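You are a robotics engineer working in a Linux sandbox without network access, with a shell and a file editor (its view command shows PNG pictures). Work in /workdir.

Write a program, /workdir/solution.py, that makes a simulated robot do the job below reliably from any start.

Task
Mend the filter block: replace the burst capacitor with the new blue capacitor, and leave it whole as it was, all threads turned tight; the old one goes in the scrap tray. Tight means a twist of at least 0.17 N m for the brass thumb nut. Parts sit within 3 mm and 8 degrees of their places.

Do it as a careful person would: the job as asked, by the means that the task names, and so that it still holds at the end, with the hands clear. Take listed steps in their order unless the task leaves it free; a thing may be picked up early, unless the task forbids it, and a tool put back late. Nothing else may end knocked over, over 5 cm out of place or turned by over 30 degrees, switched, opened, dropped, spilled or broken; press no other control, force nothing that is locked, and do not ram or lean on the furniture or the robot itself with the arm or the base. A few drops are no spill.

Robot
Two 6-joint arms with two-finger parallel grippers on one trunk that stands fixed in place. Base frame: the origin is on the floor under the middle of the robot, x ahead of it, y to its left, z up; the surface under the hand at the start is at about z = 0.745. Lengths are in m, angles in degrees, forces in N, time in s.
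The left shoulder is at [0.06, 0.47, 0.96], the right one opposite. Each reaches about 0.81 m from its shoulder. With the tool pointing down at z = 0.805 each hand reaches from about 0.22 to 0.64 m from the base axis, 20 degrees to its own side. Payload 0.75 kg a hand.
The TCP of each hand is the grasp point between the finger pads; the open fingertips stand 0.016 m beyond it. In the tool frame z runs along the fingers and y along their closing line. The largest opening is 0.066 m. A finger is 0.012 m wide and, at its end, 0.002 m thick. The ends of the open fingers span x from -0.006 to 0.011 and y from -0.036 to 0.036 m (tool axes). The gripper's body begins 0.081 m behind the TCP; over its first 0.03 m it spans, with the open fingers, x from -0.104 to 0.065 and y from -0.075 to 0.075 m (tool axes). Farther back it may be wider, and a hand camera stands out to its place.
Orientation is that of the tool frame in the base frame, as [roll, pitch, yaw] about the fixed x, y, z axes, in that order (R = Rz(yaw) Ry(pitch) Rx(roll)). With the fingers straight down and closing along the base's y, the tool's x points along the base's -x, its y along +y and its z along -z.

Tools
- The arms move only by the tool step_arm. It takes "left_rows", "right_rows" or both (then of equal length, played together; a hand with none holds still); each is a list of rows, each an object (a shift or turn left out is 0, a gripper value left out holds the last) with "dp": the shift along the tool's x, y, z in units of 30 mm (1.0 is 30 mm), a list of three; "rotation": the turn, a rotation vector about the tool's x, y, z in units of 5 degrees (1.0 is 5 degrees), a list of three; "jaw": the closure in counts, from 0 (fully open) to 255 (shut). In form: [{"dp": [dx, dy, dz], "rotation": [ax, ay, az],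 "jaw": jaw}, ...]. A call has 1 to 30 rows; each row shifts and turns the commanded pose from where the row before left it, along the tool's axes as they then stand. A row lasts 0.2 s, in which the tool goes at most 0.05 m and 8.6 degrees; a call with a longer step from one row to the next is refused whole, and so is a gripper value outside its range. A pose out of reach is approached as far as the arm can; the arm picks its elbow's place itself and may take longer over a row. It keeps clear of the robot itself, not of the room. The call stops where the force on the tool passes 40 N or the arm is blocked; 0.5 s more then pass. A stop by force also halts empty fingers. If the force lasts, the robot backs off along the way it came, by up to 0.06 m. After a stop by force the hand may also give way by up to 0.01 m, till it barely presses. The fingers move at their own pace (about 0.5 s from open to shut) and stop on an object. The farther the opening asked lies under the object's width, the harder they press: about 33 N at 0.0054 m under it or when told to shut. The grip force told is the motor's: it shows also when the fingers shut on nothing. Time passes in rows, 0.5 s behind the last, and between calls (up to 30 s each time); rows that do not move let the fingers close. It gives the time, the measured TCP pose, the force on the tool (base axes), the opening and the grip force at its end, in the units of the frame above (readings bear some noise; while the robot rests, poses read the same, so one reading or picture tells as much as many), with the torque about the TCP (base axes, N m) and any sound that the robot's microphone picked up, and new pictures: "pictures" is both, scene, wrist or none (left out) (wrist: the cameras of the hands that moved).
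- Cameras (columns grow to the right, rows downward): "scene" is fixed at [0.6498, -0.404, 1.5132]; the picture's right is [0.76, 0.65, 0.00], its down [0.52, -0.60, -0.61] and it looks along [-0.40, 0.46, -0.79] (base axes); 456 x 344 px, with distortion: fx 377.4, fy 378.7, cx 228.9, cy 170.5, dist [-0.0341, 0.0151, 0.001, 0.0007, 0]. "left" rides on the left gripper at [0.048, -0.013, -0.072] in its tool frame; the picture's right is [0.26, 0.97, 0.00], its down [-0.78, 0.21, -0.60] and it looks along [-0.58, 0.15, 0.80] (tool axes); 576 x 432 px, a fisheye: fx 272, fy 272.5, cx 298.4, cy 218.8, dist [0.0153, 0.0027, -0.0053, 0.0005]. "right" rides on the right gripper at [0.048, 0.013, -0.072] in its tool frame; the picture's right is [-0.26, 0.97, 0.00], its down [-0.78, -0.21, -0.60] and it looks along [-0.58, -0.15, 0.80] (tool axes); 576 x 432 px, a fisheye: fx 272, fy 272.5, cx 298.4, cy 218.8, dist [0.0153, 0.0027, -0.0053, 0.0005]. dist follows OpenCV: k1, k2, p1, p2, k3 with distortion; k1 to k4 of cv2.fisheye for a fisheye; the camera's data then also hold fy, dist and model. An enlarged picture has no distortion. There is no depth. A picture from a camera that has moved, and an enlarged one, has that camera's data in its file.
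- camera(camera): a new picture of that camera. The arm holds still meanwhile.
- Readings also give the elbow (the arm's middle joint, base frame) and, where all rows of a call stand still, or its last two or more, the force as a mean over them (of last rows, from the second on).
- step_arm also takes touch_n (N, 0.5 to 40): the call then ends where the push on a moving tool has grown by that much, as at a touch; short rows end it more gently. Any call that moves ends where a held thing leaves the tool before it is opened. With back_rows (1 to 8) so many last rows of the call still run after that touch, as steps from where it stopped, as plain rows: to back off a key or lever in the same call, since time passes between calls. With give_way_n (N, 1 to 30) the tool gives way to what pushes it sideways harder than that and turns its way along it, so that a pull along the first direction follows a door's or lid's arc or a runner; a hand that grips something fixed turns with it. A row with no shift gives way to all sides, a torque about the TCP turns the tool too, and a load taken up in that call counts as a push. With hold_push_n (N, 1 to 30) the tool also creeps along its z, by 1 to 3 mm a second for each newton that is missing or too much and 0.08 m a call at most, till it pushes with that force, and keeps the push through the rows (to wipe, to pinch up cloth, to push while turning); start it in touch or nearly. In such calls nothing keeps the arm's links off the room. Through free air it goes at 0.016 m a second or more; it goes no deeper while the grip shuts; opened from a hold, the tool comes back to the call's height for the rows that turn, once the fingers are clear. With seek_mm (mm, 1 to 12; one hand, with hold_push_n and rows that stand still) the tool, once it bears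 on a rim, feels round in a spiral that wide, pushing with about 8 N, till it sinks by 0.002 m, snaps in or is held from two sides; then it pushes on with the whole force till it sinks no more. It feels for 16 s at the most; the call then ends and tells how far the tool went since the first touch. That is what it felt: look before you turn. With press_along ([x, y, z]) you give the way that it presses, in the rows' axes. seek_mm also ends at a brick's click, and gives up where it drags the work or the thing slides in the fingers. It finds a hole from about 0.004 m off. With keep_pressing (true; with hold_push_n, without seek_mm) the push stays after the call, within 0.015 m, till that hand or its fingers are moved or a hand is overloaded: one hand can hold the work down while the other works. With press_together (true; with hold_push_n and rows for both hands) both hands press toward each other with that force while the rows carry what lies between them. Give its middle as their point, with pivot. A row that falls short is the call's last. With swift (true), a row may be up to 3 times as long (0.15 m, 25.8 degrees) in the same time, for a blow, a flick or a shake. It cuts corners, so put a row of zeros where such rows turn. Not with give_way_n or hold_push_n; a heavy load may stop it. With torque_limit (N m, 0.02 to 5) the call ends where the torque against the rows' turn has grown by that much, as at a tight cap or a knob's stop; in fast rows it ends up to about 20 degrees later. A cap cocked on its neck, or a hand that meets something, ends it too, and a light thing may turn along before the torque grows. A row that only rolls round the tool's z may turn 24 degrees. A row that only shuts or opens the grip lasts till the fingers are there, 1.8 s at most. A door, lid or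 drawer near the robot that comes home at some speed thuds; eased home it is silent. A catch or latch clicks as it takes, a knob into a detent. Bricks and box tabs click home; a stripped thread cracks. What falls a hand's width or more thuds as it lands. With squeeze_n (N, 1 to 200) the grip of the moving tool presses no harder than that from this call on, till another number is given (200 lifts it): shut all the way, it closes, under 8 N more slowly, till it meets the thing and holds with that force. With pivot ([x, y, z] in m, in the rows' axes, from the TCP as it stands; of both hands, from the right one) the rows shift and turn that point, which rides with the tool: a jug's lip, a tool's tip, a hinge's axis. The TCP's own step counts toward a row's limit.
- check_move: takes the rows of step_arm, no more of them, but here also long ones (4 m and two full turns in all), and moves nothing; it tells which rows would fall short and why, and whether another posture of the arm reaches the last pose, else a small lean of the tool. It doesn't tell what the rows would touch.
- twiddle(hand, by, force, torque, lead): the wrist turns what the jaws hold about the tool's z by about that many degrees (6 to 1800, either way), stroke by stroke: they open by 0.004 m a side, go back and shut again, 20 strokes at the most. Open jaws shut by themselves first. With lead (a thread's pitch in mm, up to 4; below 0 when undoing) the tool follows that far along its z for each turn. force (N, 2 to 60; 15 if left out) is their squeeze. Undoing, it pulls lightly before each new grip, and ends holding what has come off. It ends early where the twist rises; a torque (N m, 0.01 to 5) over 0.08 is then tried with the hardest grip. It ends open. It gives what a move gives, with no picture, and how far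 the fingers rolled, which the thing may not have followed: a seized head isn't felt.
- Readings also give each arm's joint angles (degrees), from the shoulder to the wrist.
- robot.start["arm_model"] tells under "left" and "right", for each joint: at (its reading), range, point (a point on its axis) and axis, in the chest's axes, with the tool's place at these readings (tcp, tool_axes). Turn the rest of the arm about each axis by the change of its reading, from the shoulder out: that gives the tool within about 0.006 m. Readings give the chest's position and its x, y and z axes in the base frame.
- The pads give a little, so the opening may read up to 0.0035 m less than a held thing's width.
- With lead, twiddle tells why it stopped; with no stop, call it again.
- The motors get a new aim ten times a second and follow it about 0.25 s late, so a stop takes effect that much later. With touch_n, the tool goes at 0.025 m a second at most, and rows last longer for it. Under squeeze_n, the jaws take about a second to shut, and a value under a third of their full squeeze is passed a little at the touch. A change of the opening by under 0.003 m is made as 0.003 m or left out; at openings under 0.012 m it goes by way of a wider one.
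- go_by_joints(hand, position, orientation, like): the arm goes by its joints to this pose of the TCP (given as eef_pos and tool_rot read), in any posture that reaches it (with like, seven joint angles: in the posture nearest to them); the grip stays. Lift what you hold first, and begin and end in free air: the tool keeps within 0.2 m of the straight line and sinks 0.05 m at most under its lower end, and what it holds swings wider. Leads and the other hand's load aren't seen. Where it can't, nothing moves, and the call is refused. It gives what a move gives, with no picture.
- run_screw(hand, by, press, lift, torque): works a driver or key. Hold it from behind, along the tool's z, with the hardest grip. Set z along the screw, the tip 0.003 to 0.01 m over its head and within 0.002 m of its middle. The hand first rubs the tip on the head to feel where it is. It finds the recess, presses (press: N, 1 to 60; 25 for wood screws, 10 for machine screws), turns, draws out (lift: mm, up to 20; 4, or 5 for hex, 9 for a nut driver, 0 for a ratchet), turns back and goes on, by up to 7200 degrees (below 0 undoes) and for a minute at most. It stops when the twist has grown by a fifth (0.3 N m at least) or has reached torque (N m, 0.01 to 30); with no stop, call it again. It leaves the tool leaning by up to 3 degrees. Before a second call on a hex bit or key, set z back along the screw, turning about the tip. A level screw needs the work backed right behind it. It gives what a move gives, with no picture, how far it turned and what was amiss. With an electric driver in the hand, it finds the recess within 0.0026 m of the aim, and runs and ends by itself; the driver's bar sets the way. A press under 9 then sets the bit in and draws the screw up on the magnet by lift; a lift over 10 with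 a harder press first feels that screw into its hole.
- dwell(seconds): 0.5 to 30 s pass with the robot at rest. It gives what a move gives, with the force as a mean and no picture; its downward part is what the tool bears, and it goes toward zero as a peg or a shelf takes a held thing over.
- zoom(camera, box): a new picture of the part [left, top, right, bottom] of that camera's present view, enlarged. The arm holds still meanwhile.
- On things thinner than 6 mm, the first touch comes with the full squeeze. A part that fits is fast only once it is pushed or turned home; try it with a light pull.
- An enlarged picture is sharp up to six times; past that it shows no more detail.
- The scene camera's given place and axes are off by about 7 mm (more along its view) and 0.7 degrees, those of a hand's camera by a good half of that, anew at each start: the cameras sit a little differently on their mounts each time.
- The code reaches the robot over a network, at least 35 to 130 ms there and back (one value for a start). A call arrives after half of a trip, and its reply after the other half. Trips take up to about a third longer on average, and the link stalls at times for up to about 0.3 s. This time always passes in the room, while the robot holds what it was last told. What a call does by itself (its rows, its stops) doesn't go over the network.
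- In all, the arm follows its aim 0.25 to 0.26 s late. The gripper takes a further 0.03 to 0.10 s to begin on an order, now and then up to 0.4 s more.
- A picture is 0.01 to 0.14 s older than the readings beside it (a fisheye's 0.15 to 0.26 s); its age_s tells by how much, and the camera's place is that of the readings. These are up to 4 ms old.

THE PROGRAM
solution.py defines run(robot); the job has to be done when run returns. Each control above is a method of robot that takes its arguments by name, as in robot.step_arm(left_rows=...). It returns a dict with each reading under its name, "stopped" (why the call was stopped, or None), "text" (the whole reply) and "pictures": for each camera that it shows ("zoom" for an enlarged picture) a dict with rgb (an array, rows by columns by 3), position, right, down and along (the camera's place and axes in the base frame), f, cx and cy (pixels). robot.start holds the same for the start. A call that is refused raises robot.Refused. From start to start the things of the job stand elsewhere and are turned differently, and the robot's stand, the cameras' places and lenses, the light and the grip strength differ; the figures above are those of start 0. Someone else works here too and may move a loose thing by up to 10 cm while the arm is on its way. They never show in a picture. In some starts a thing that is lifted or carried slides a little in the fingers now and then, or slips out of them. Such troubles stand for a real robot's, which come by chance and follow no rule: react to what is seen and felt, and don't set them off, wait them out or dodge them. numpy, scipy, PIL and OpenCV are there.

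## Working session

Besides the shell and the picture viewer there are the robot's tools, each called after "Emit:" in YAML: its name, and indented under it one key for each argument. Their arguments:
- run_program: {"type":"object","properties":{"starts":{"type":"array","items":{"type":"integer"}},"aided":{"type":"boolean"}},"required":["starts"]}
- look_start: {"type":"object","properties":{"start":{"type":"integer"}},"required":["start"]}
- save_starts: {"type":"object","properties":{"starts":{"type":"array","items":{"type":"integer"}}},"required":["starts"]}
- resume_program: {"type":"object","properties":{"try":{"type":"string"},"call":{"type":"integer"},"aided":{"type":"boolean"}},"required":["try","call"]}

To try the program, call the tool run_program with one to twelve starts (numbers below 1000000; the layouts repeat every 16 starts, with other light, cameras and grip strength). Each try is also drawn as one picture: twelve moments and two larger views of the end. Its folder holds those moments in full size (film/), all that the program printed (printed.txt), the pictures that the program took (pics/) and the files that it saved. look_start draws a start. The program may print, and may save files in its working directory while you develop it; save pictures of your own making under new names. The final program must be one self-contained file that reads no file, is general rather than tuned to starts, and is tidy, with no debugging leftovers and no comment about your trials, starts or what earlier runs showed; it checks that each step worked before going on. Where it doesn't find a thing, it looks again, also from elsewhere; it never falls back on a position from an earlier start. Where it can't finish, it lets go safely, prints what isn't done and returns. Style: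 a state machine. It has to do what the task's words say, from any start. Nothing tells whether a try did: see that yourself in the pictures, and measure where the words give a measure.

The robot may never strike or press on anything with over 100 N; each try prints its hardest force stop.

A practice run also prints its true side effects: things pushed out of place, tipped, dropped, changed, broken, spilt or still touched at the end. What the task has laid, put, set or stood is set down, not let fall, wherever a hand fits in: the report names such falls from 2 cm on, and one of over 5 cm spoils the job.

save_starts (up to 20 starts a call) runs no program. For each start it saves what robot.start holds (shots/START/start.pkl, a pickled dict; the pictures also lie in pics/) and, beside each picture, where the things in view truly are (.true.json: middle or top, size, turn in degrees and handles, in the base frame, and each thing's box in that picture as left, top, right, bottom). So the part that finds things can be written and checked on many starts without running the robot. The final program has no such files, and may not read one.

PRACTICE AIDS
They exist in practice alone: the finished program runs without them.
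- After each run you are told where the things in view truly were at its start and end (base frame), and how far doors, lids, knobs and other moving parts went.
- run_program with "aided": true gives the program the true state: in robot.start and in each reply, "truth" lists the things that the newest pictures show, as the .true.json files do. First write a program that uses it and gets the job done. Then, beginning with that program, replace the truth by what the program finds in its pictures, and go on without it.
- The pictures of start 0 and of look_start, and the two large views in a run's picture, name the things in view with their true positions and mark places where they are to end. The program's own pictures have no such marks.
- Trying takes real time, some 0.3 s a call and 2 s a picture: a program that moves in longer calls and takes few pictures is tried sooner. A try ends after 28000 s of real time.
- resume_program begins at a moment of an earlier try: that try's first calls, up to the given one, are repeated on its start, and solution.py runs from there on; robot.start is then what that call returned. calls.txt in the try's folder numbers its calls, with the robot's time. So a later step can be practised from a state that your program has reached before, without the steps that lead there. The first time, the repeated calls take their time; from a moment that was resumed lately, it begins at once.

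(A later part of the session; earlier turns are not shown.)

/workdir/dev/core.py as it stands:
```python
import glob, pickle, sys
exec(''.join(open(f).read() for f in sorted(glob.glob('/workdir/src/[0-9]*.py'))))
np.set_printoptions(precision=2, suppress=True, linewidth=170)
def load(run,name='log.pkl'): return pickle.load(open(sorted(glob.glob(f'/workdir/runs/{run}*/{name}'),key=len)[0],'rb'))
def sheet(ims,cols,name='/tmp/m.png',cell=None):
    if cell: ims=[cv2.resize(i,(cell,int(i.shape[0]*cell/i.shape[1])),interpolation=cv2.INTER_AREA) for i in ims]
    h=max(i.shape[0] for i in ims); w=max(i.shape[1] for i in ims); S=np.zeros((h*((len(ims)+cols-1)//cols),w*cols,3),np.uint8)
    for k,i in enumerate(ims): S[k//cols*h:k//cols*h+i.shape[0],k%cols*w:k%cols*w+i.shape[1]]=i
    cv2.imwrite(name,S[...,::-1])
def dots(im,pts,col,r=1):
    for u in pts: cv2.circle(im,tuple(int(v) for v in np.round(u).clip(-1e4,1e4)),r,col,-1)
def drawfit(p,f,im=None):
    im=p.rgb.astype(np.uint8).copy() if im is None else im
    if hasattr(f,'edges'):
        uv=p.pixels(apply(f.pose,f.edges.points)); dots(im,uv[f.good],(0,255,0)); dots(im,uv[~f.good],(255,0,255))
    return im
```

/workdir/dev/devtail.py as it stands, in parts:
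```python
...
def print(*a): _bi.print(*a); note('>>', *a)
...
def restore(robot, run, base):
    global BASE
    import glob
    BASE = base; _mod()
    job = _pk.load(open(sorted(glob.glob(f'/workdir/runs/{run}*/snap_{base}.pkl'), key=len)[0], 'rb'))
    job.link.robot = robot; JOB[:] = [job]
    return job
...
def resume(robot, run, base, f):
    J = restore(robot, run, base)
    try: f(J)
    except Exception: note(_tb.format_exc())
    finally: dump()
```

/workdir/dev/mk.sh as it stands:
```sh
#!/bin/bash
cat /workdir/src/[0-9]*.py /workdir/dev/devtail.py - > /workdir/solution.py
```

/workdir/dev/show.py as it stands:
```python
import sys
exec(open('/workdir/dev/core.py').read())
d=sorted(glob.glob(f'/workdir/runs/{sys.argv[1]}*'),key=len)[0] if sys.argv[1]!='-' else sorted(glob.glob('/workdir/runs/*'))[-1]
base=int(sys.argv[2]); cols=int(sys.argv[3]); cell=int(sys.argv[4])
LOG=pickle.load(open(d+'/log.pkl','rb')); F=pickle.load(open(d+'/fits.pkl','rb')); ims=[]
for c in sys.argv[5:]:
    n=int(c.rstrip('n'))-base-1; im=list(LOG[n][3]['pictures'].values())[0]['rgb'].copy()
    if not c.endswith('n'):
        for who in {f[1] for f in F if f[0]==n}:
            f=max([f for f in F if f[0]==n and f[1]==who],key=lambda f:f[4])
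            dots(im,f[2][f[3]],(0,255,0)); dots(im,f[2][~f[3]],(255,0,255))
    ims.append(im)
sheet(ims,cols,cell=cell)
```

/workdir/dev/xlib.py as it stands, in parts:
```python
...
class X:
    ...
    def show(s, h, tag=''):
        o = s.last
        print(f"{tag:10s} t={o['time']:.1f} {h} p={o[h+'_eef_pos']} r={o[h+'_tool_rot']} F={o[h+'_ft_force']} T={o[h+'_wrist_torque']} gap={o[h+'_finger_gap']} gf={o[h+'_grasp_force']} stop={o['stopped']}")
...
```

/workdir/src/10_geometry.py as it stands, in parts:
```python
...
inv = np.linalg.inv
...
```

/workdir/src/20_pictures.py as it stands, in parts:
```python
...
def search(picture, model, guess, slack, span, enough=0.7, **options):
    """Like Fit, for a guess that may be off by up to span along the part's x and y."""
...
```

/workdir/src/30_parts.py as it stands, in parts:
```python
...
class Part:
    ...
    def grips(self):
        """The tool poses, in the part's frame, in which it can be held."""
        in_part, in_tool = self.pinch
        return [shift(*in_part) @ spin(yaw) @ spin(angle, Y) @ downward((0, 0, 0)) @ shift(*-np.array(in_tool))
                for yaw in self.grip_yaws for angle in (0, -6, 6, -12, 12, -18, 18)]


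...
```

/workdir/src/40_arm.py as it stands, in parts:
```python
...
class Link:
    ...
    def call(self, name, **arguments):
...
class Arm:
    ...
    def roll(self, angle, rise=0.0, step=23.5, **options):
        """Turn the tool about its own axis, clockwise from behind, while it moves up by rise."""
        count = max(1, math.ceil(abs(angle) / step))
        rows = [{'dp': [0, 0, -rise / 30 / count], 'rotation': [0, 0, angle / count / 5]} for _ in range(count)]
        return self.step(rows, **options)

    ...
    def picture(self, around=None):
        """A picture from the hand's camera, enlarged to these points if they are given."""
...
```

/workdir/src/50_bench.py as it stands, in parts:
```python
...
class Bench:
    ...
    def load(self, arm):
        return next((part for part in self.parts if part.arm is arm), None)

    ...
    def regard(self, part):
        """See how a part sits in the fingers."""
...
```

```bash
cd /workdir; cat > dev/tc.sh <<'EOF'
#!/bin/bash
# tc.sh run first last [width]: trace lines of these calls
cd /workdir; awk -v a=$2 -v b=$3 '{ if (match($0, /^ +(look |regard )?#[0-9]+/)) { s=substr($0,RSTART,RLENGTH); sub(/.*#/,"",s); n=s+0 } if (n>=a && n<=b) print }' runs/$1/trace.txt | sed 's/np.float64//g; s/  */ /g; s/\[ /[/g; s/ play\// /; s/ change \[[^]]*\]//; s/ t=[0-9]*//; s/stopped in row/STOP/' | cut -c1-${4:-170}
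EOF
chmod +x dev/tc.sh; dev/tc.sh 035_start18 9 18; echo; dev/tc.sh 035_start26 124 133;  echo; dev/tc.sh 035_start22 107 112; echo;  dev/tc.sh 035_start49 112 116; python3 - <<'EOF'
import pickle
for r,c in (('22',111),('49',115),('49',127)):
    L=pickle.load(open(f'/workdir/runs/035_start{r}/log.pkl','rb')); print(L[c-1][3]['stopped'])
EOF
```

```text
 #9 r cross n=13 p=[-101.6 -432.3 150.7] tilt=[0.9 1. ] j=15 sp=305 F=[2.7, 0.9, -0.5] tw=-0.03 gap=66.0 
 #10 l cross n=13 p=[-1.9 66.8 42.2] tilt=[-0.6 0.9] j=51 sp=499 F=[-2.5, 3.3, -0.3] tw=-0.04 gap=38.0 
 look #11 share 0.99 of 1 spread 0.25 err [9.54 18.62 13.04 1.58 0.2 -1.39]
 #12 l cross n=3 p=[1.1 63.2 37.1] tilt=[-0.2 -0. ] j=51 sp=500 F=[0.1, 2.4, 0.4] tw=0.05 gap=38.0 
 look #13 share 0.89 of 1 spread 0.24 err [9.84 18.77 12.65 1.6 0.17 -1.34]
 #14 l roll/reach_round n=9 p=[1.4 64.2 32.5] tilt=[-0.2 0.5] j=-159 sp=500 F=[-1.9, 2.4, 0.4] tw=0.05 gap=38.0 
 #15 l enclose n=3 p=[0.6 64.5 32.5] tilt=[-0.4 0.6] j=-160 sp=499 F=[0.0, 0.9, -0.7] tw=0.02 gap=38.0 
 #16 l enclose n=6 touch=8 p=[2.4 61.2 29.8] tilt=[0.3 -0.5] j=-160 sp=498 F=[-0.3, 0.8, 1.9] tw=0.03 gap=38.2 STOP 6 
 #17 l enclose n=5 touch=8 p=[0.8 63.2 31. ] tilt=[-0.2 0. ] j=-160 sp=499 F=[-2.8, 2.9, 0.0] tw=0.01 gap=38.0 STOP 3 
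 #18 l enclose n=5 touch=8 p=[1. 63.6 29.6] tilt=[-0.3 0.5] j=-159 sp=500 F=[0.2, 0.4, 3.1] tw=0.06 gap=38.2 STOP 3 
>> undo_nut: the fingers met something beside the left nut
== recover at call 18

 #124 l cross n=1 p=[5.5 -0.3 53. ] tilt=[0.2 -0.1] j=41 sp=507 F=[3.1, -2.1, -1.6] tw=-0.03 gap=66.0 
 #125 l cross n=3 p=[2.4 -0.1 38.3] tilt=[0.5 0.1] j=41 sp=501 F=[-0.3, -0.8, 1.4] tw=-0.07 gap=30.9 
 look #126 share 0.98 of 1 spread 0.31 err [11.79 -5.2 -2.74 4.43 -1.03 -0.75]
 #127 l cross n=3 p=[1.7 -0.4 12.2] tilt=[0. 0.1] j=41 sp=497 F=[0.1, -0.4, 0.6] tw=0.02 gap=30.9 
 look #128 share 0.98 of 1 spread 0.21 err [11.71 -5.22 -3.01 4.26 -0.84 -1. ]
 #129 l enclose n=9 touch=8 p=[1.1 -0.5 -10.6] tilt=[-0.4 -0.2] j=41 sp=495 F=[-0.4, -1.0, 1.5] tw=-0.02 gap=30.9 
 #130 l grip/take n=1 squee=200 p=[1.3 0.2 -10.8] tilt=[-0.3 -0.1] j=41 sp=494 F=[0.8, -1.4, 5.2] tw=-0.05 gap=20.4 
 #131 l lift n=12 p=[-0.7 1.7 15.8] tilt=[-0.6 -0.2] j=41 sp=496 F=[0.1, -0.4, -2.1] tw=-0.04 gap=20.4 pop
 #132 l cross n=3 p=[0.1 2.6 52. ] tilt=[-0.1 -0.2] j=42 sp=502 F=[-0.1, 0.2, -2.7] tw=-0.01 gap=20.4 
>> scrap_old: the left hand cannot reach its goal
== recover at call 132
== scrap_old at call 133
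>> scrap_old: the left hand cannot reach its goal
== recover at call 133
== scrap_old at call 134
>> scrap_old: the left hand cannot reach its goal
== recover at call 134
== scrap_old at call 135
>> scrap_old: the left hand cannot reach its goal
== recover at call 135
== scrap_old at call 136
>> scrap_old: the left hand cannot reach its goal
== recover at call 136
== scrap_old at call 137
>> scrap_old: the left hand cannot reach its goal
== give_up at call 137

 #107 r grip/regrip n=1 p=[0.9 -64.1 29.5] tilt=[0.1 -0.6] j=-160 sp=580 F=[-2.5, -2.6, -1.0] tw=0.01 gap=38.2 
 #108 r regrip n=3 p=[0.1 -63.9 24.1] tilt=[0.1 -0.2] j=-160 sp=577 F=[3.0, 2.5, 0.1] tw=-0.06 gap=38.2 
 #109 r roll/regrip n=14 torqu=0.3 p=[-0.5 -64.2 23.7] tilt=[-0.1 -0.3] j=159 sp=577 F=[0.2, 0.2, -0.1] tw=0.03 gap=38.2 
 #110 r grip/take n=1 squee=200 p=[0.2 -64.4 23.7] tilt=[0. -0.3] j=160 sp=577 F=[-1.1, -1.6, -0.3] tw=0.04 gap=22.2 
 #111 r roll/undo_nut n=14 p=[-13.9 -55.8 23.8] tilt=[-1. -0.2] j=30 sp=577 F=[-1.4, -2.8, 0.8] tw=0.06 gap=0.0 STOP 6 
>> undo_nut: the right nut does not turn
== recover at call 111

 #112 l roll/regrip n=14 torqu=0.3 p=[-1.4 -61.8 22.8] tilt=[-1.3 -0. ] j=-160 sp=582 F=[-1.8, 2.6, 0.2] tw=0.02 gap=38.2 
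 #113 l regrip n=3 p=[0.6 -64.3 25.9] tilt=[-0.7 -0.5] j=-160 sp=583 F=[-6.2, 4.8, -0.6] tw=0.05 gap=38.2 
 #114 l grip/take n=1 squee=200 p=[1. -64. 26.] tilt=[-0.8 -0.5] j=-160 sp=584 F=[-5.8, 5.7, 0.1] tw=0.03 gap=22.4 
 #115 l roll/undo_nut n=14 p=[11.7 -53. 27.8] tilt=[-0.3 -0. ] j=-63 sp=584 F=[-3.6, 4.2, -0.1] tw=-0.00 gap=0.0 STOP 5 
>> undo_nut: the right nut does not turn
== recover at call 115
stopped in row 6 (right hand): the held thing left the tool; the commanded pose is now the measured one
stopped in row 5 (left hand): the held thing left the tool; the commanded pose is now the measured one
stopped in row 5 (left hand): the held thing left the tool; the commanded pose is now the measured one
```

```bash
cd /workdir; dev/tc.sh 035_start49 104 111 130;  dev/tc.sh 035_start49 118 149 130 | grep -v "look\|cross"; python3 - <<'EOF'
import pickle
for r,a,b in (('22',60,125),('49',60,150)):
    L=pickle.load(open(f'/workdir/runs/035_start{r}/log.pkl','rb'))
    for i in range(a,b):
        if L[i][3].get('pictures'): print(r,i+1,[(x['centre'],x.get('yaw'),x.get('tilt')) for x in L[i][3]['truth'] if 'nut' in x['name'] and x['centre'][2]>.8])
EOF
```

```text
 #104 l regrip n=3 p=[1.6 -64.6 25.2] tilt=[-0.6 -0.3] j=-159 sp=584 F=[2.2, -2.0, 0.3] tw=0.02 gap=38.2 
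 #105 l regrip n=3 p=[-0. -64.3 26.5] tilt=[-1.2 -0.2] j=-159 sp=585 F=[-1.9, 3.7, -1.0] tw=0.02 gap=38.2 
 #106 l grip/take n=1 squee=200 p=[0.6 -63.4 26.4] tilt=[-1. -0.1] j=-159 sp=584 F=[1.7, -0.9, 0.3] tw=-0.02 gap=22.3 
 #107 l roll/undo_nut n=14 p=[0.5 -64.1 27.9] tilt=[-1. -0.2] j=160 sp=585 F=[-0.1, 1.0, 0.1] tw=-0.04 gap=22.1 
 #108 l comes_off n=9 touch=6 p=[1.5 -64.5 33. ] tilt=[-0.6 -0.5] j=161 sp=585 F=[1.8, -0.6, 0.2] tw=-0.02 gap=22.1 STOP 2 
 #109 l comes_off n=1 p=[1.5 -64.4 32.9] tilt=[-0.6 -0.4] j=161 sp=585 F=[0.6, 0.0, 0.1] tw=-0.02 gap=22.1 
 #110 l grip/regrip n=1 p=[1.7 -65.4 32.7] tilt=[-0.6 -0.7] j=161 sp=585 F=[1.4, -2.2, 1.8] tw=0.01 gap=38.2 
 #111 l regrip n=3 p=[-0.4 -63.5 26. ] tilt=[-1. -0.4] j=161 sp=583 F=[1.2, -2.4, 0.9] tw=-0.01 gap=38.2 
 #123 l roll/reach_round n=9 p=[-0.1 -64.2 42.9] tilt=[1. -0.] j=-159 sp=584 F=[4.5, -5.2, -0.3] tw=0.04 gap=38.0 
 #124 l enclose n=7 touch=8 p=[-2. -64. 23.5] tilt=[-0.3 0.2] j=-160 sp=583 F=[-0.7, 1.4, 0.7] tw=0.05 gap=38.0 
 #125 l enclose n=3 p=[1. -65. 24.3] tilt=[0.2 -0. ] j=-160 sp=584 F=[1.3, -1.3, 0.4] tw=-0.02 gap=38.0 
 #126 l grip/take n=1 squee=200 p=[2. -64.3 23.9] tilt=[0.4 0. ] j=-160 sp=584 F=[3.2, -2.9, 5.3] tw=0.01 gap=22.3 
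 #127 l roll/undo_nut n=14 p=[11.5 -50.9 24.8] tilt=[0.3 1. ] j=-58 sp=584 F=[-4.0, 4.1, -0.2] tw=0.04 gap=0.0 STOP 5 
>> undo_nut: the right nut does not turn
== recover at call 127
 #129 l back_off n=6 p=[10.8 -50.5 52.6] tilt=[0.1 1.1] j=-58 sp=589 F=[2.3, -0.8, -1.8] tw=0.06 gap=0.0 
== undo_nut at call 129
 #134 l roll/reach_round n=9 p=[-1. -63.7 36.5] tilt=[0.3 0.3] j=-159 sp=584 F=[1.9, -1.5, 1.3] tw=0.03 gap=38.0 
 #135 l enclose n=5 touch=8 p=[0.2 -65.6 30.2] tilt=[0.6 -0.2] j=-160 sp=584 F=[-0.3, 0.9, 1.4] tw=0.01 gap=38.0 
 #136 l enclose n=3 touch=8 p=[-1.6 -63.1 22.2] tilt=[-0.5 0.2] j=-160 sp=583 F=[-3.3, 3.1, 0.0] tw=-0.01 gap=38.0 
 #137 l enclose n=3 p=[0.4 -64.4 25.9] tilt=[-0.1 -0.2] j=-160 sp=584 F=[-4.8, 5.9, -0.1] tw=-0.06 gap=38.0 
 #138 l grip/take n=1 squee=200 p=[1.2 -64.3 26.1] tilt=[-0. -0.1] j=-159 sp=584 F=[-4.3, 4.0, -0.7] tw=-0.06 gap=23.0 
 #139 l roll/undo_nut n=14 p=[1.2 -65.5 26.1] tilt=[0.1 -0.3] j=160 sp=585 F=[-1.7, -0.6, 0.8] tw=-0.04 gap=22.4 
 #140 l comes_off n=9 touch=6 p=[1. -65. 27.9] tilt=[0.1 -0.3] j=160 sp=584 F=[-5.0, 4.5, -0.3] tw=-0.02 gap=22.4 STOP 3 
 #141 l comes_off n=1 p=[1.1 -64.8 28. ] tilt=[0.1 -0.2] j=160 sp=585 F=[-4.0, 4.2, 0.0] tw=0.01 gap=22.4 
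 #142 l grip/regrip n=1 p=[1.4 -66.6 27.1] tilt=[0.3 -0.6] j=160 sp=584 F=[1.3, -0.2, -0.5] tw=0.04 gap=38.4 
 #143 l regrip n=3 p=[-1. -62.5 22.5] tilt=[-0.3 0.3] j=160 sp=583 F=[3.6, -2.9, 1.2] tw=0.00 gap=38.4 
 #144 l regrip n=3 p=[0. -64.6 28.7] tilt=[-0.2 0. ] j=160 sp=585 F=[-1.6, 1.2, -0.6] tw=-0.03 gap=38.4 
 #145 l roll/regrip n=14 torqu=0.3 p=[0.8 -64.6 29.4] tilt=[-0.1 -0. ] j=-159 sp=585 F=[-4.7, 2.6, -0.3] tw=0.06 gap=38.4 
 #146 l regrip n=3 p=[0.3 -64.7 23.7] tilt=[-0. -0.2] j=-159 sp=584 F=[3.4, -2.0, 0.6] tw=0.02 gap=38.4 
 #147 l grip/take n=1 squee=200 p=[0.3 -63.6 23.5] tilt=[-0.2 0. ] j=-160 sp=584 F=[-1.9, 1.5, -0.1] tw=0.04 gap=22.2 
 #148 l roll/undo_nut n=14 p=[0.3 -64.1 23.5] tilt=[-0.1 -0. ] j=160 sp=584 F=[2.1, -0.9, 0.0] tw=-0.06 gap=22.2 
 #149 l comes_off n=9 touch=6 p=[-1.9 -62.2 34.2] tilt=[-0.7 0.5] j=160 sp=585 F=[0.8, 0.4, -3.5] tw=-0.04 gap=22.2 
== put_aside at call 149
22 61 [([0.425, -0.034, 0.823], -90.0, 0)]
22 63 [([0.425, -0.034, 0.823], -90.0, 0)]
22 116 [([0.425, -0.034, 0.829], -140.0, 0)]
22 118 [([0.425, -0.034, 0.829], -140.0, 0)]
49 63 [([0.475, 0.066, 0.823], -90.0, 0)]
49 65 [([0.475, 0.066, 0.823], -90.0, 0)]
49 120 [([0.474, 0.066, 0.829], -35.0, 0)]
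49 122 [([0.474, 0.066, 0.829], -35.0, 0)]
49 131 [([0.474, 0.065, 0.829], -57.0, 0)]
49 133 [([0.474, 0.065, 0.829], -57.0, 0)]
```

```bash
cd /workdir; python3 - <<'EOF'
import re,glob
import numpy as np
for d in sorted(glob.glob('runs/03[025]*')):
    T=open(d+'/trace.txt').read().split('\n'); out=[]; first=True
    for l in T:
        if 'grip/take' in l: first=True
        m=re.search(r'regard #(\d+) (.*?) (True|False) share (\S+).*held \[(.*?)\] change \[(.*?)\]',l)
        if m:
            c=np.array(m[6].split(),float); h=np.array(m[5].split(),float)
            if (not first and (np.abs(c[:3]).max()>1.2 or abs(c[4])>3)) or (first and (np.abs(c[:3]).max()>3 or abs(c[4])>4)): out.append(f"{'F' if first else ''}#{m[1]} {m[2].split()[-1][:3]} {m[4]} d=({c[0]:.1f},{c[2]:.1f},{c[4]:.0f}°)")
            first=False
    print(d[5:],'; '.join(out))
EOF
dev/tc.sh 035_start27 94 99 130; dev/tc.sh 035_start31 248 252 130
```

```text
030_start0 
030_start12 F#237 nut 0.48 d=(1.2,-3.2,-2°)
030_start3 
030_start9 
032_start17 F#125 nut 0.79 d=(4.2,-1.5,-0°)
032_start20 
035_start18 
035_start21 F#169 cap 0.77 d=(-0.4,1.1,4°)
035_start22 F#326 nut 0.71 d=(0.3,-3.4,1°)
035_start23 F#295 nut 0.74 d=(1.2,-3.1,1°)
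035_start24 #211 cov 0.85 d=(-0.8,-0.1,4°); F#314 nut 0.81 d=(1.1,-3.4,1°)
035_start26 
035_start27 
035_start29 
035_start30 #214 cov 0.96 d=(-0.3,-1.6,1°)
035_start31 
035_start33 
035_start49 
 #94 l grip/take n=1 squee=200 p=[1.6 -63.9 24.3] tilt=[-1. -0.4] j=-159 sp=554 F=[2.6, -2.5, -0.4] tw=0.06 gap=22.4 
 #95 l roll/undo_nut n=14 p=[1.1 -64.2 24.9] tilt=[-1. -0.4] j=160 sp=554 F=[1.2, -1.3, 0.0] tw=0.01 gap=22.1 
 #96 l comes_off n=9 touch=6 p=[-1. -62.4 44.5] tilt=[-1.4 -0.1] j=160 sp=556 F=[-0.1, -0.3, -1.6] tw=-0.04 gap=22.1 
== put_aside at call 96
 #97 l cross n=1 p=[-1.5 -62.5 51.6] tilt=[-1.3 -0.1] j=160 sp=557 F=[0.6, 0.3, -2.2] tw=0.02 gap=22.1 
 #98 l cross n=20 p=[-78.2 -23.9 55.1] tilt=[-3.3 2.1] j=30 sp=495 F=[2.8, -4.0, -1.6] tw=0.02 gap=22.1 
 #99 l cross n=6 p=[-76.5 -20.2 -13.6] tilt=[0. -0.3] j=30 sp=469 F=[0.6, -0.2, 0.7] tw=-0.04 gap=0.0 STOP 6 
>> put_aside: the left hand was stopped: STOP 6 (left hand): the held thing left the tool; the commanded pose is now the measured 
== recover at call 99
 look #248 share 0.72 of 1 spread 0.96 err [-8.44 0.5 -0.98 -0.5 -0.12 -4.08]
 recognise left nut True share 0.94 of 1 [-75.82 18.45 -62.83] yaw -30 lean 0.2 <brass t [-77, 20, -56] -145.0 0> <brass t [-78, -
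 #249 l enclose n=9 touch=8 p=[-75.9 17. -42.1] tilt=[0. -0.5] j=39 sp=462 F=[-0.3, 0.8, 1.0] tw=0.05 gap=37.5 
 #250 l grip/take n=1 squee=200 p=[-76. 18. -42.5] tilt=[-0.1 -0.2] j=39 sp=462 F=[-1.7, 2.2, 1.6] tw=0.00 gap=22.1 
 #251 l lift n=9 p=[-76.6 19.9 -22.8] tilt=[-0.3 0.4] j=39 sp=463 F=[0.2, -0.6, -2.0] tw=0.02 gap=22.1 
 #252 l cross n=5 p=[-77.1 20.3 31.8] tilt=[-0.6 0.5] j=39 sp=470 F=[0.8, 0.1, -2.0] tw=0.01 gap=0.0 STOP 4 
>> seat_nut: the left hand was stopped: STOP 4 (left hand): the held thing left the tool; the commanded pose is now the measured o
== recover at call 252
```

```bash
cd /workdir; dev/mk.sh <<'EOF'
def exp(J):
    arm = J.arms[0]; arm.lead = np.zeros(6); nut = J.part
    J.link.call('camera', camera='left')
    nut.arm, nut.held = arm, inv(nut.grips()[0])
    for k in range(7):
        J.regard(nut)
        if arm.roll(-23): break
    arm.picture()
def run(robot): resume(robot, '035_start49', 115, exp)
EOF
```

```text
(no output)
```

Emit:
resume_program:
  try: "035_start49"
  call: 114
  aided: true

```text
start 49: the program ran to its end; ended at 208 s after 1 calls; force stops 0; side effects: ht nut1 is still touched; picture: runs/036_start49/film.png
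truly, at the start (base frame, m): grey filter cover middle [0.475, 0.13, 0.8], turned -90.0 degrees; blue capacitor middle [0.514, 0.366, 0.768], turned -54.0 degrees; brass thumb nut middle [0.475, 0.194, 0.823], turned -90.0 degrees; brass thumb nut middle [0.475, 0.066, 0.823], turned -90.0 degrees; scrap tray top [0.498, -0.095, 0.761], turned -90.0 degrees; filter block middle [0.503, 0.13, 0.793], turned -90.0 degrees; filter board middle [0.488, 0.13, 0.761], turned -90.0 degrees; spare preamp valve middle [0.685, 0.345, 0.798], turned -90.0 degrees; spare rectifier valve middle [0.68, 0.46, 0.815], turned -90.0 degrees; valve rack middle [0.665, 0.4, 0.756], turned -90.0 degrees; scrap tray middle [0.498, -0.095, 0.769], turned -90.0 degrees; spare power valve middle [0.68, 0.52, 0.817], turned -90.0 degrees; test button middle [0.817, 0.305, 0.822], slid to -0.0 (shut 0.0, open 0.002); valve type knob middle [0.811, 0.42, 0.829], turned to -0.0 degrees (shut -50.0, open 100.0); bench outlet switch middle [0.809, 0.2, 0.784], turned to -12.0 degrees (shut -12.0, open 12.0)
truly, at the end (base frame, m): grey filter cover middle [0.475, 0.129, 0.8], turned -90.0 degrees; blue capacitor middle [0.514, 0.366, 0.768], turned -54.0 degrees; brass thumb nut middle [0.398, 0.15, 0.762], turned 172.0 degrees; brass thumb nut middle [0.474, 0.066, 0.829], turned -38.0 degrees; scrap tray top [0.498, -0.095, 0.761], turned -90.0 degrees; filter block middle [0.502, 0.13, 0.793], turned -90.0 degrees; filter board middle [0.488, 0.13, 0.761], turned -90.0 degrees; scrap tray middle [0.498, -0.095, 0.769], turned -90.0 degrees; speaker plug middle [0.628, -0.07, 0.752], turned -177.0 degrees; dummy load middle [0.708, 0.01, 0.781], turned -90.0 degrees; amplifier plug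 middle [0.805, 0.122, 0.793], turned -90.0 degrees; speaker lead middle [0.674, -0.215, 0.748]; valve rack middle [0.665, 0.4, 0.756], turned -90.0 degrees; amplifier cord middle [0.761, -0.228, 0.768]
truly, parts that move: test button slides from 0 (shut) to 2 (open) mm: -0 at the start, -0 to -0 on the way, -0 at the end; valve type knob turns from -50 (shut) to 100 (open) degrees: -0 at the start, -0 to -0 on the way, -0 at the end; bench outlet switch turns from -12 (shut) to 12 (open) degrees: -12 at the start, -12 to -12 on the way, -12 at the end
```

```bash
cd /workdir; dev/tc.sh 036_start49 0 999 220 | sed 's/<brass t \[-[5-9][0-9][^>]*>//'; python3 dev/show.py 036 115 4 300 $(grep -o "regard #[0-9]*" runs/036_start49/trace.txt | sed 's/.*#//; s/$/n/')
```

```text
Traceback (most recent call last):
 File "solution.py", line 1655, in resume
 try: f(J)
 ~^^^
 File "solution.py", line 1663, in exp
 J.regard(nut)
 ~~~~~~~~^^^^^
 File "solution.py", line 1616, in _regard
 _case('regard', part); b = part.held; ok = _g0(self, part); PICS.append((len(LOG) - 1, part.arm.pose @ part.arm.mount, part.arm.pose, part.arm.gap))
 ~~~^^^^^^^^^^^^
 File "solution.py", line 1029, in regard
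 self.check_grip(part)
 ~~~~~~~~~~~~~~~^^^^^^
 File "solution.py", line 1120, in check_grip
 raise Trouble(f'the {part.name} is not in the fingers')
<run_path>.Trouble: the right nut is not in the fingers
Traceback (most recent call last):
  File "/workdir/dev/show.py", line 13, in <module>
    sheet(ims,cols,cell=cell)
    ~~~~~^^^^^^^^^^^^^^^^^^^^
  File "<string>", line 7, in sheet
ValueError: max() iterable argument is empty
```

View /tmp/m.png

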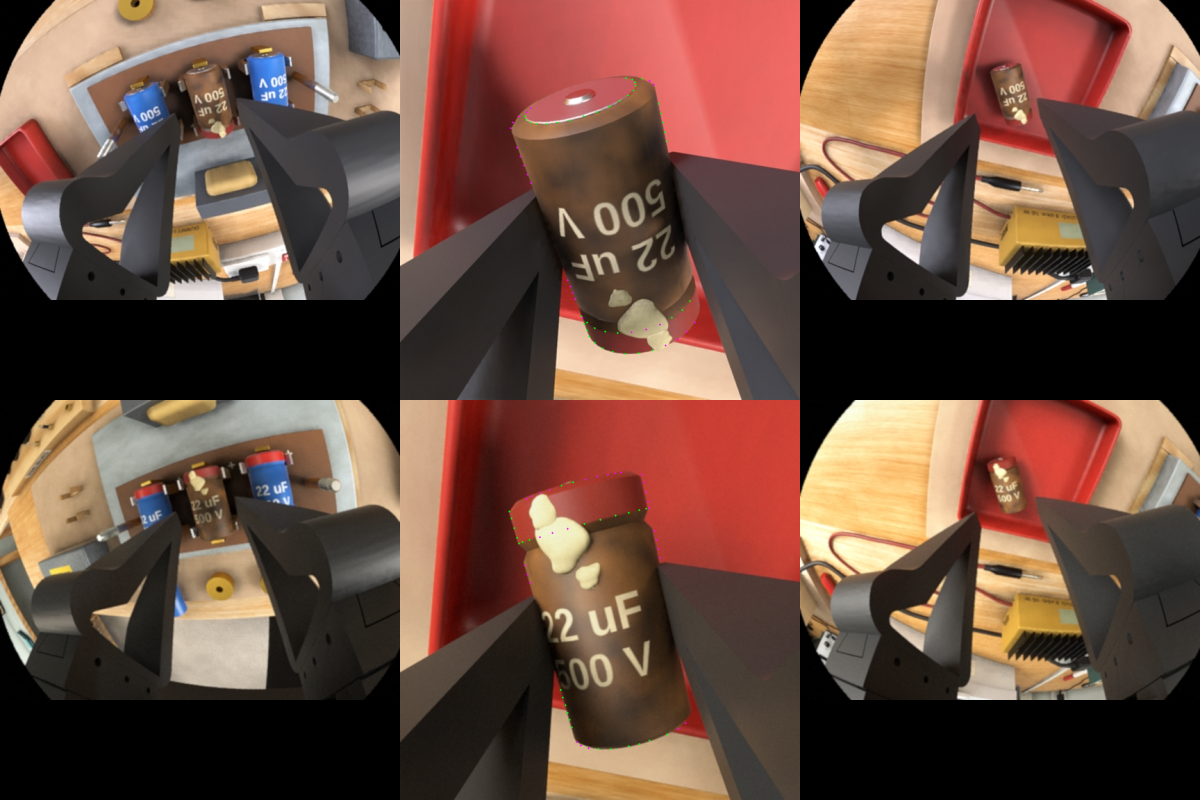

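```bash
cd /workdir; sed -i 's/job.link.robot = robot; JOB\[:\] = \[job\]/job.link.robot = robot; JOB[:] = [job]; job.link.readings = robot.start if "left_eef_pos" in robot.start else job.link.readings/' dev/devtail.py; dev/mk.sh <<'EOF'
def exp(J):
    arm = J.arms[0]; arm.lead = np.zeros(6); nut = J.part
    nut.arm, nut.held = arm, inv(nut.grips()[0])
    for k in range(7):
        J.regard(nut)
        if arm.roll(-23): break
    arm.picture()
def run(robot): resume(robot, '035_start49', 115, exp)
EOF
```

```text
(no output)
```

Emit:
resume_program:
  try: "035_start49"
  call: 114
  aided: true

```text
start 49: the program ran to its end; ended at 215 s after 15 calls; force stops 0; side effects: ht nut1 is still touched; picture: runs/037_start49/film.png
truly, at the start (base frame, m): grey filter cover middle [0.475, 0.13, 0.8], turned -90.0 degrees; blue capacitor middle [0.514, 0.366, 0.768], turned -54.0 degrees; brass thumb nut middle [0.475, 0.194, 0.823], turned -90.0 degrees; brass thumb nut middle [0.475, 0.066, 0.823], turned -90.0 degrees; scrap tray top [0.498, -0.095, 0.761], turned -90.0 degrees; filter block middle [0.503, 0.13, 0.793], turned -90.0 degrees; filter board middle [0.488, 0.13, 0.761], turned -90.0 degrees; spare preamp valve middle [0.685, 0.345, 0.798], turned -90.0 degrees; spare rectifier valve middle [0.68, 0.46, 0.815], turned -90.0 degrees; valve rack middle [0.665, 0.4, 0.756], turned -90.0 degrees; scrap tray middle [0.498, -0.095, 0.769], turned -90.0 degrees; spare power valve middle [0.68, 0.52, 0.817], turned -90.0 degrees; test button middle [0.817, 0.305, 0.822], slid to -0.0 (shut 0.0, open 0.002); valve type knob middle [0.811, 0.42, 0.829], turned to -0.0 degrees (shut -50.0, open 100.0); bench outlet switch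 middle [0.809, 0.2, 0.784], turned to -12.0 degrees (shut -12.0, open 12.0)
truly, at the end (base frame, m): grey filter cover middle [0.475, 0.129, 0.8], turned -90.0 degrees; blue capacitor middle [0.514, 0.366, 0.768], turned -54.0 degrees; brass thumb nut middle [0.398, 0.15, 0.762], turned 172.0 degrees; brass thumb nut middle [0.475, 0.065, 0.83], turned 104.0 degrees; scrap tray top [0.498, -0.095, 0.761], turned -90.0 degrees; filter block middle [0.503, 0.129, 0.793], turned -90.0 degrees; filter board middle [0.488, 0.13, 0.761], turned -90.0 degrees; scrap tray middle [0.498, -0.095, 0.769], turned -90.0 degrees; speaker plug middle [0.628, -0.07, 0.752], turned -177.0 degrees; dummy load middle [0.708, 0.01, 0.781], turned -90.0 degrees; blackened fuse middle [0.637, 0.315, 0.779], turned -90.0 degrees; amplifier plug middle [0.805, 0.122, 0.793], turned -90.0 degrees; spare preamp valve middle [0.685, 0.345, 0.798], turned -90.0 degrees; speaker lead middle [0.674, -0.215, 0.748]; valve rack middle [0.665, 0.4, 0.756], turned -90.0 degrees; test button middle [0.817, 0.305, 0.822], slid to -0.0 (shut 0.0, open 0.002)
truly, parts that move: test button slides from 0 (shut) to 2 (open) mm: -0 at the start, -0 to -0 on the way, -0 at the end; valve type knob turns from -50 (shut) to 100 (open) degrees: -0 at the start, -0 to -0 on the way, -0 at the end; bench outlet switch turns from -12 (shut) to 12 (open) degrees: -12 at the start, -12 to -12 on the way, -12 at the end
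```

```bash
cd /workdir; dev/tc.sh 037_start49 0 999 220 | sed 's/<brass t \[-[5-9][0-9][^>]*>//'; python3 dev/show.py 037 115 4 280 $(grep -o "regard #[0-9]*" runs/037_start49/trace.txt | sed 's/.*#//; s/$/n/')
```

```text
 regard #116 right nut True share 0.88 of 1 held [0.02 0.27 19.59] place [0.82 -64.33 6.22]  <brass t [0, -64, 11] -38.0 0>
 #117 l roll/ n=1 p=[3. -63.9 26. ] tilt=[-0.5 -0.7] j=-138 sp=584 F=[-2.9, 3.6, 0.6] tw=-0.09 gap=23.0 
 regard #118 right nut True share 0.84 of 1 held [-1.92 -0.3 19.71] place [0.86 -63.88 6.31]  <brass t [0, -64, 11] -34.0 0>
 #119 l roll/ n=1 p=[3.3 -63.1 27. ] tilt=[-0.5 -0.6] j=-115 sp=584 F=[-1.3, 3.3, 0.3] tw=-0.01 gap=22.8 
 regard #120 right nut True share 0.95 of 1 held [-2.24 -0.3 19.85] place [0.92 -63.98 7.18]  <brass t [0, -65, 12] -11.0 1>
 #121 l roll/ n=1 p=[2.8 -62.3 26.7] tilt=[-0.7 -0.4] j=-92 sp=584 F=[-1.3, 3.2, 0.3] tw=-0.05 gap=22.8 
 regard #122 right nut True share 0.61 of 5 held [-2.24 -0.31 19.81] place [0.79 -63.9 6.92]  <brass t [0, -65, 12] 13.0 1>
 #123 l roll/ n=1 p=[2. -61.6 26.1] tilt=[-0.9 -0.3] j=-69 sp=583 F=[-0.7, 1.1, 4.5] tw=-0.12 gap=22.8 
 regard #124 right nut True share 0.64 of 5 held [-2.18 -0.4 19.66] place [0.58 -63.63 6.47]  <brass t [0, -65, 12] 35.0 2>
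 #125 l roll/ n=1 p=[1.1 -61.4 26.3] tilt=[-1.2 -0.2] j=-46 sp=584 F=[-5.6, 5.0, 3.8] tw=-0.05 gap=22.8 
 regard #126 right nut True share 0.88 of 1 held [-2.22 -0.36 19.82] place [0.46 -63.68 6.5 ]  <brass t [0, -65, 12] 59.0 2>
 #127 l roll/ n=1 p=[0.3 -61.5 26.3] tilt=[-1.3 -0.1] j=-23 sp=584 F=[-3.2, 3.3, 6.8] tw=-0.07 gap=22.8 
 regard #128 right nut True share 0.88 of 1 held [-2.25 -0.29 19.81] place [0.57 -63.67 6.48]  <brass t [0, -65, 12] 81.0 2>
 #129 l roll/ n=1 p=[-0.6 -62.1 26.4] tilt=[-1.4 -0.2] j=-0 sp=584 F=[-3.2, 4.6, 5.9] tw=-0.05 gap=22.8 
```

```bash
cd /workdir
grep -h " zoom" runs/035_start18/calls.txt | head -2 | tr '\n' ' '; grep -h " zoom" runs/035_start31/calls.txt | head -5| tr '\n' ' '; dev/tc.sh 035_start31 1 28 110 | grep "look\|>>"; dev/tc.sh 035_start23 220 223 150; python3 - <<'EOF'
import subprocess,cv2,numpy as np
ims=[]
for r,cs in (('18','2 6'),('31','6 9'),('23','223 253')):
    subprocess.run(f'python3 dev/show.py 035_start{r} 0 1 400 {cs}',shell=True); ims.append(cv2.imread('/tmp/m.png'))
h=max(i.shape[0] for i in ims); cv2.imwrite('/tmp/m.png',np.hstack([np.pad(i,((0,h-i.shape[0]),(0,0),(0,0))) for i in ims]))
EOF
```

```text
3 5.9 s zoom 7 11.5 s zoom 3 5.7 s zoom 7 11.4 s zoom 10 13.1 s zoom 13 15.2 s zoom 21 27.4 s zoom  look #4 share 0.96 of 2 spread 1.38 err [-8.17 0.04 0.86 -0.39 0.01 -4.14]
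 look #8 share 0.80 of 1 spread 1.38 err [0.55 5.94 0.34 0.45 0.41 -2.31]
 look #11 share 0.93 of 1 spread 0.68 err [0.03 5.71 -0.23 0.61 -0. -2.2 ]
 look #14 share 0.67 of 5 spread 1.69 err [0.34 6.53 1.36 0.59 0.42 -2.35]
>> get_ready: the right camera cannot be set right
 look #18 share 0.98 of 1 spread 0.97 err [-7.84 0.52 0.96 -0.48 0.12 -4.25]
 look #22 share 0.71 of 1 spread 1.26 err [0.36 6.13 0.43 0.53 0.25 -2.31]
 look #25 share 0.92 of 1 spread 0.67 err [0.35 5.99 -0.33 0.52 0.01 -2.2 ]
 look #28 share 0.93 of 1 spread 2.49 err [-5.93 8.6 0.8 0.7 0.85 -1.92]
 #220 r grip/release n=1 p=[0.6 4.4 -0.8] tilt=[0.9 -0.8] j=-33 sp=559 F=[2.3, 2.6, 0.2] tw=0.01 gap=66.0 
 #221 r release n=4 p=[-1.4 1.2 17.5] tilt=[0.2 -1.9] j=-33 sp=562 F=[-0.7, -0.1, -2.3] tw=-0.04 gap=66.0 
 #222 r cross n=4 p=[-1.4 1.6 53.5] tilt=[0.5 -1.6] j=-33 sp=567 F=[0.7, -0.6, -1.8] tw=0.04 gap=66.0 
>> seat_cover: the right camera cannot make out the block
== recover at call 223
== seat_cover at call 224Traceback (most recent call last):
  File "/workdir/dev/show.py", line 7, in <module>
    n=int(c.rstrip('n'))-base-1; im=list(LOG[n][3]['pictures'].values())[0]['rgb'].copy()
                                    ~~~~~~~~~~~~~~~~~~~~~~~~~~~~~~~~~~~~^^^
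IndexError: list index out of range
Traceback (most recent call last):
  File "/workdir/dev/show.py", line 7, in <module>
    n=int(c.rstrip('n'))-base-1; im=list(LOG[n][3]['pictures'].values())[0]['rgb'].copy()
                                    ~~~~~~~~~~~~~~~~~~~~~~~~~~~~~~~~~~~~^^^
IndexError: list index out of range
```

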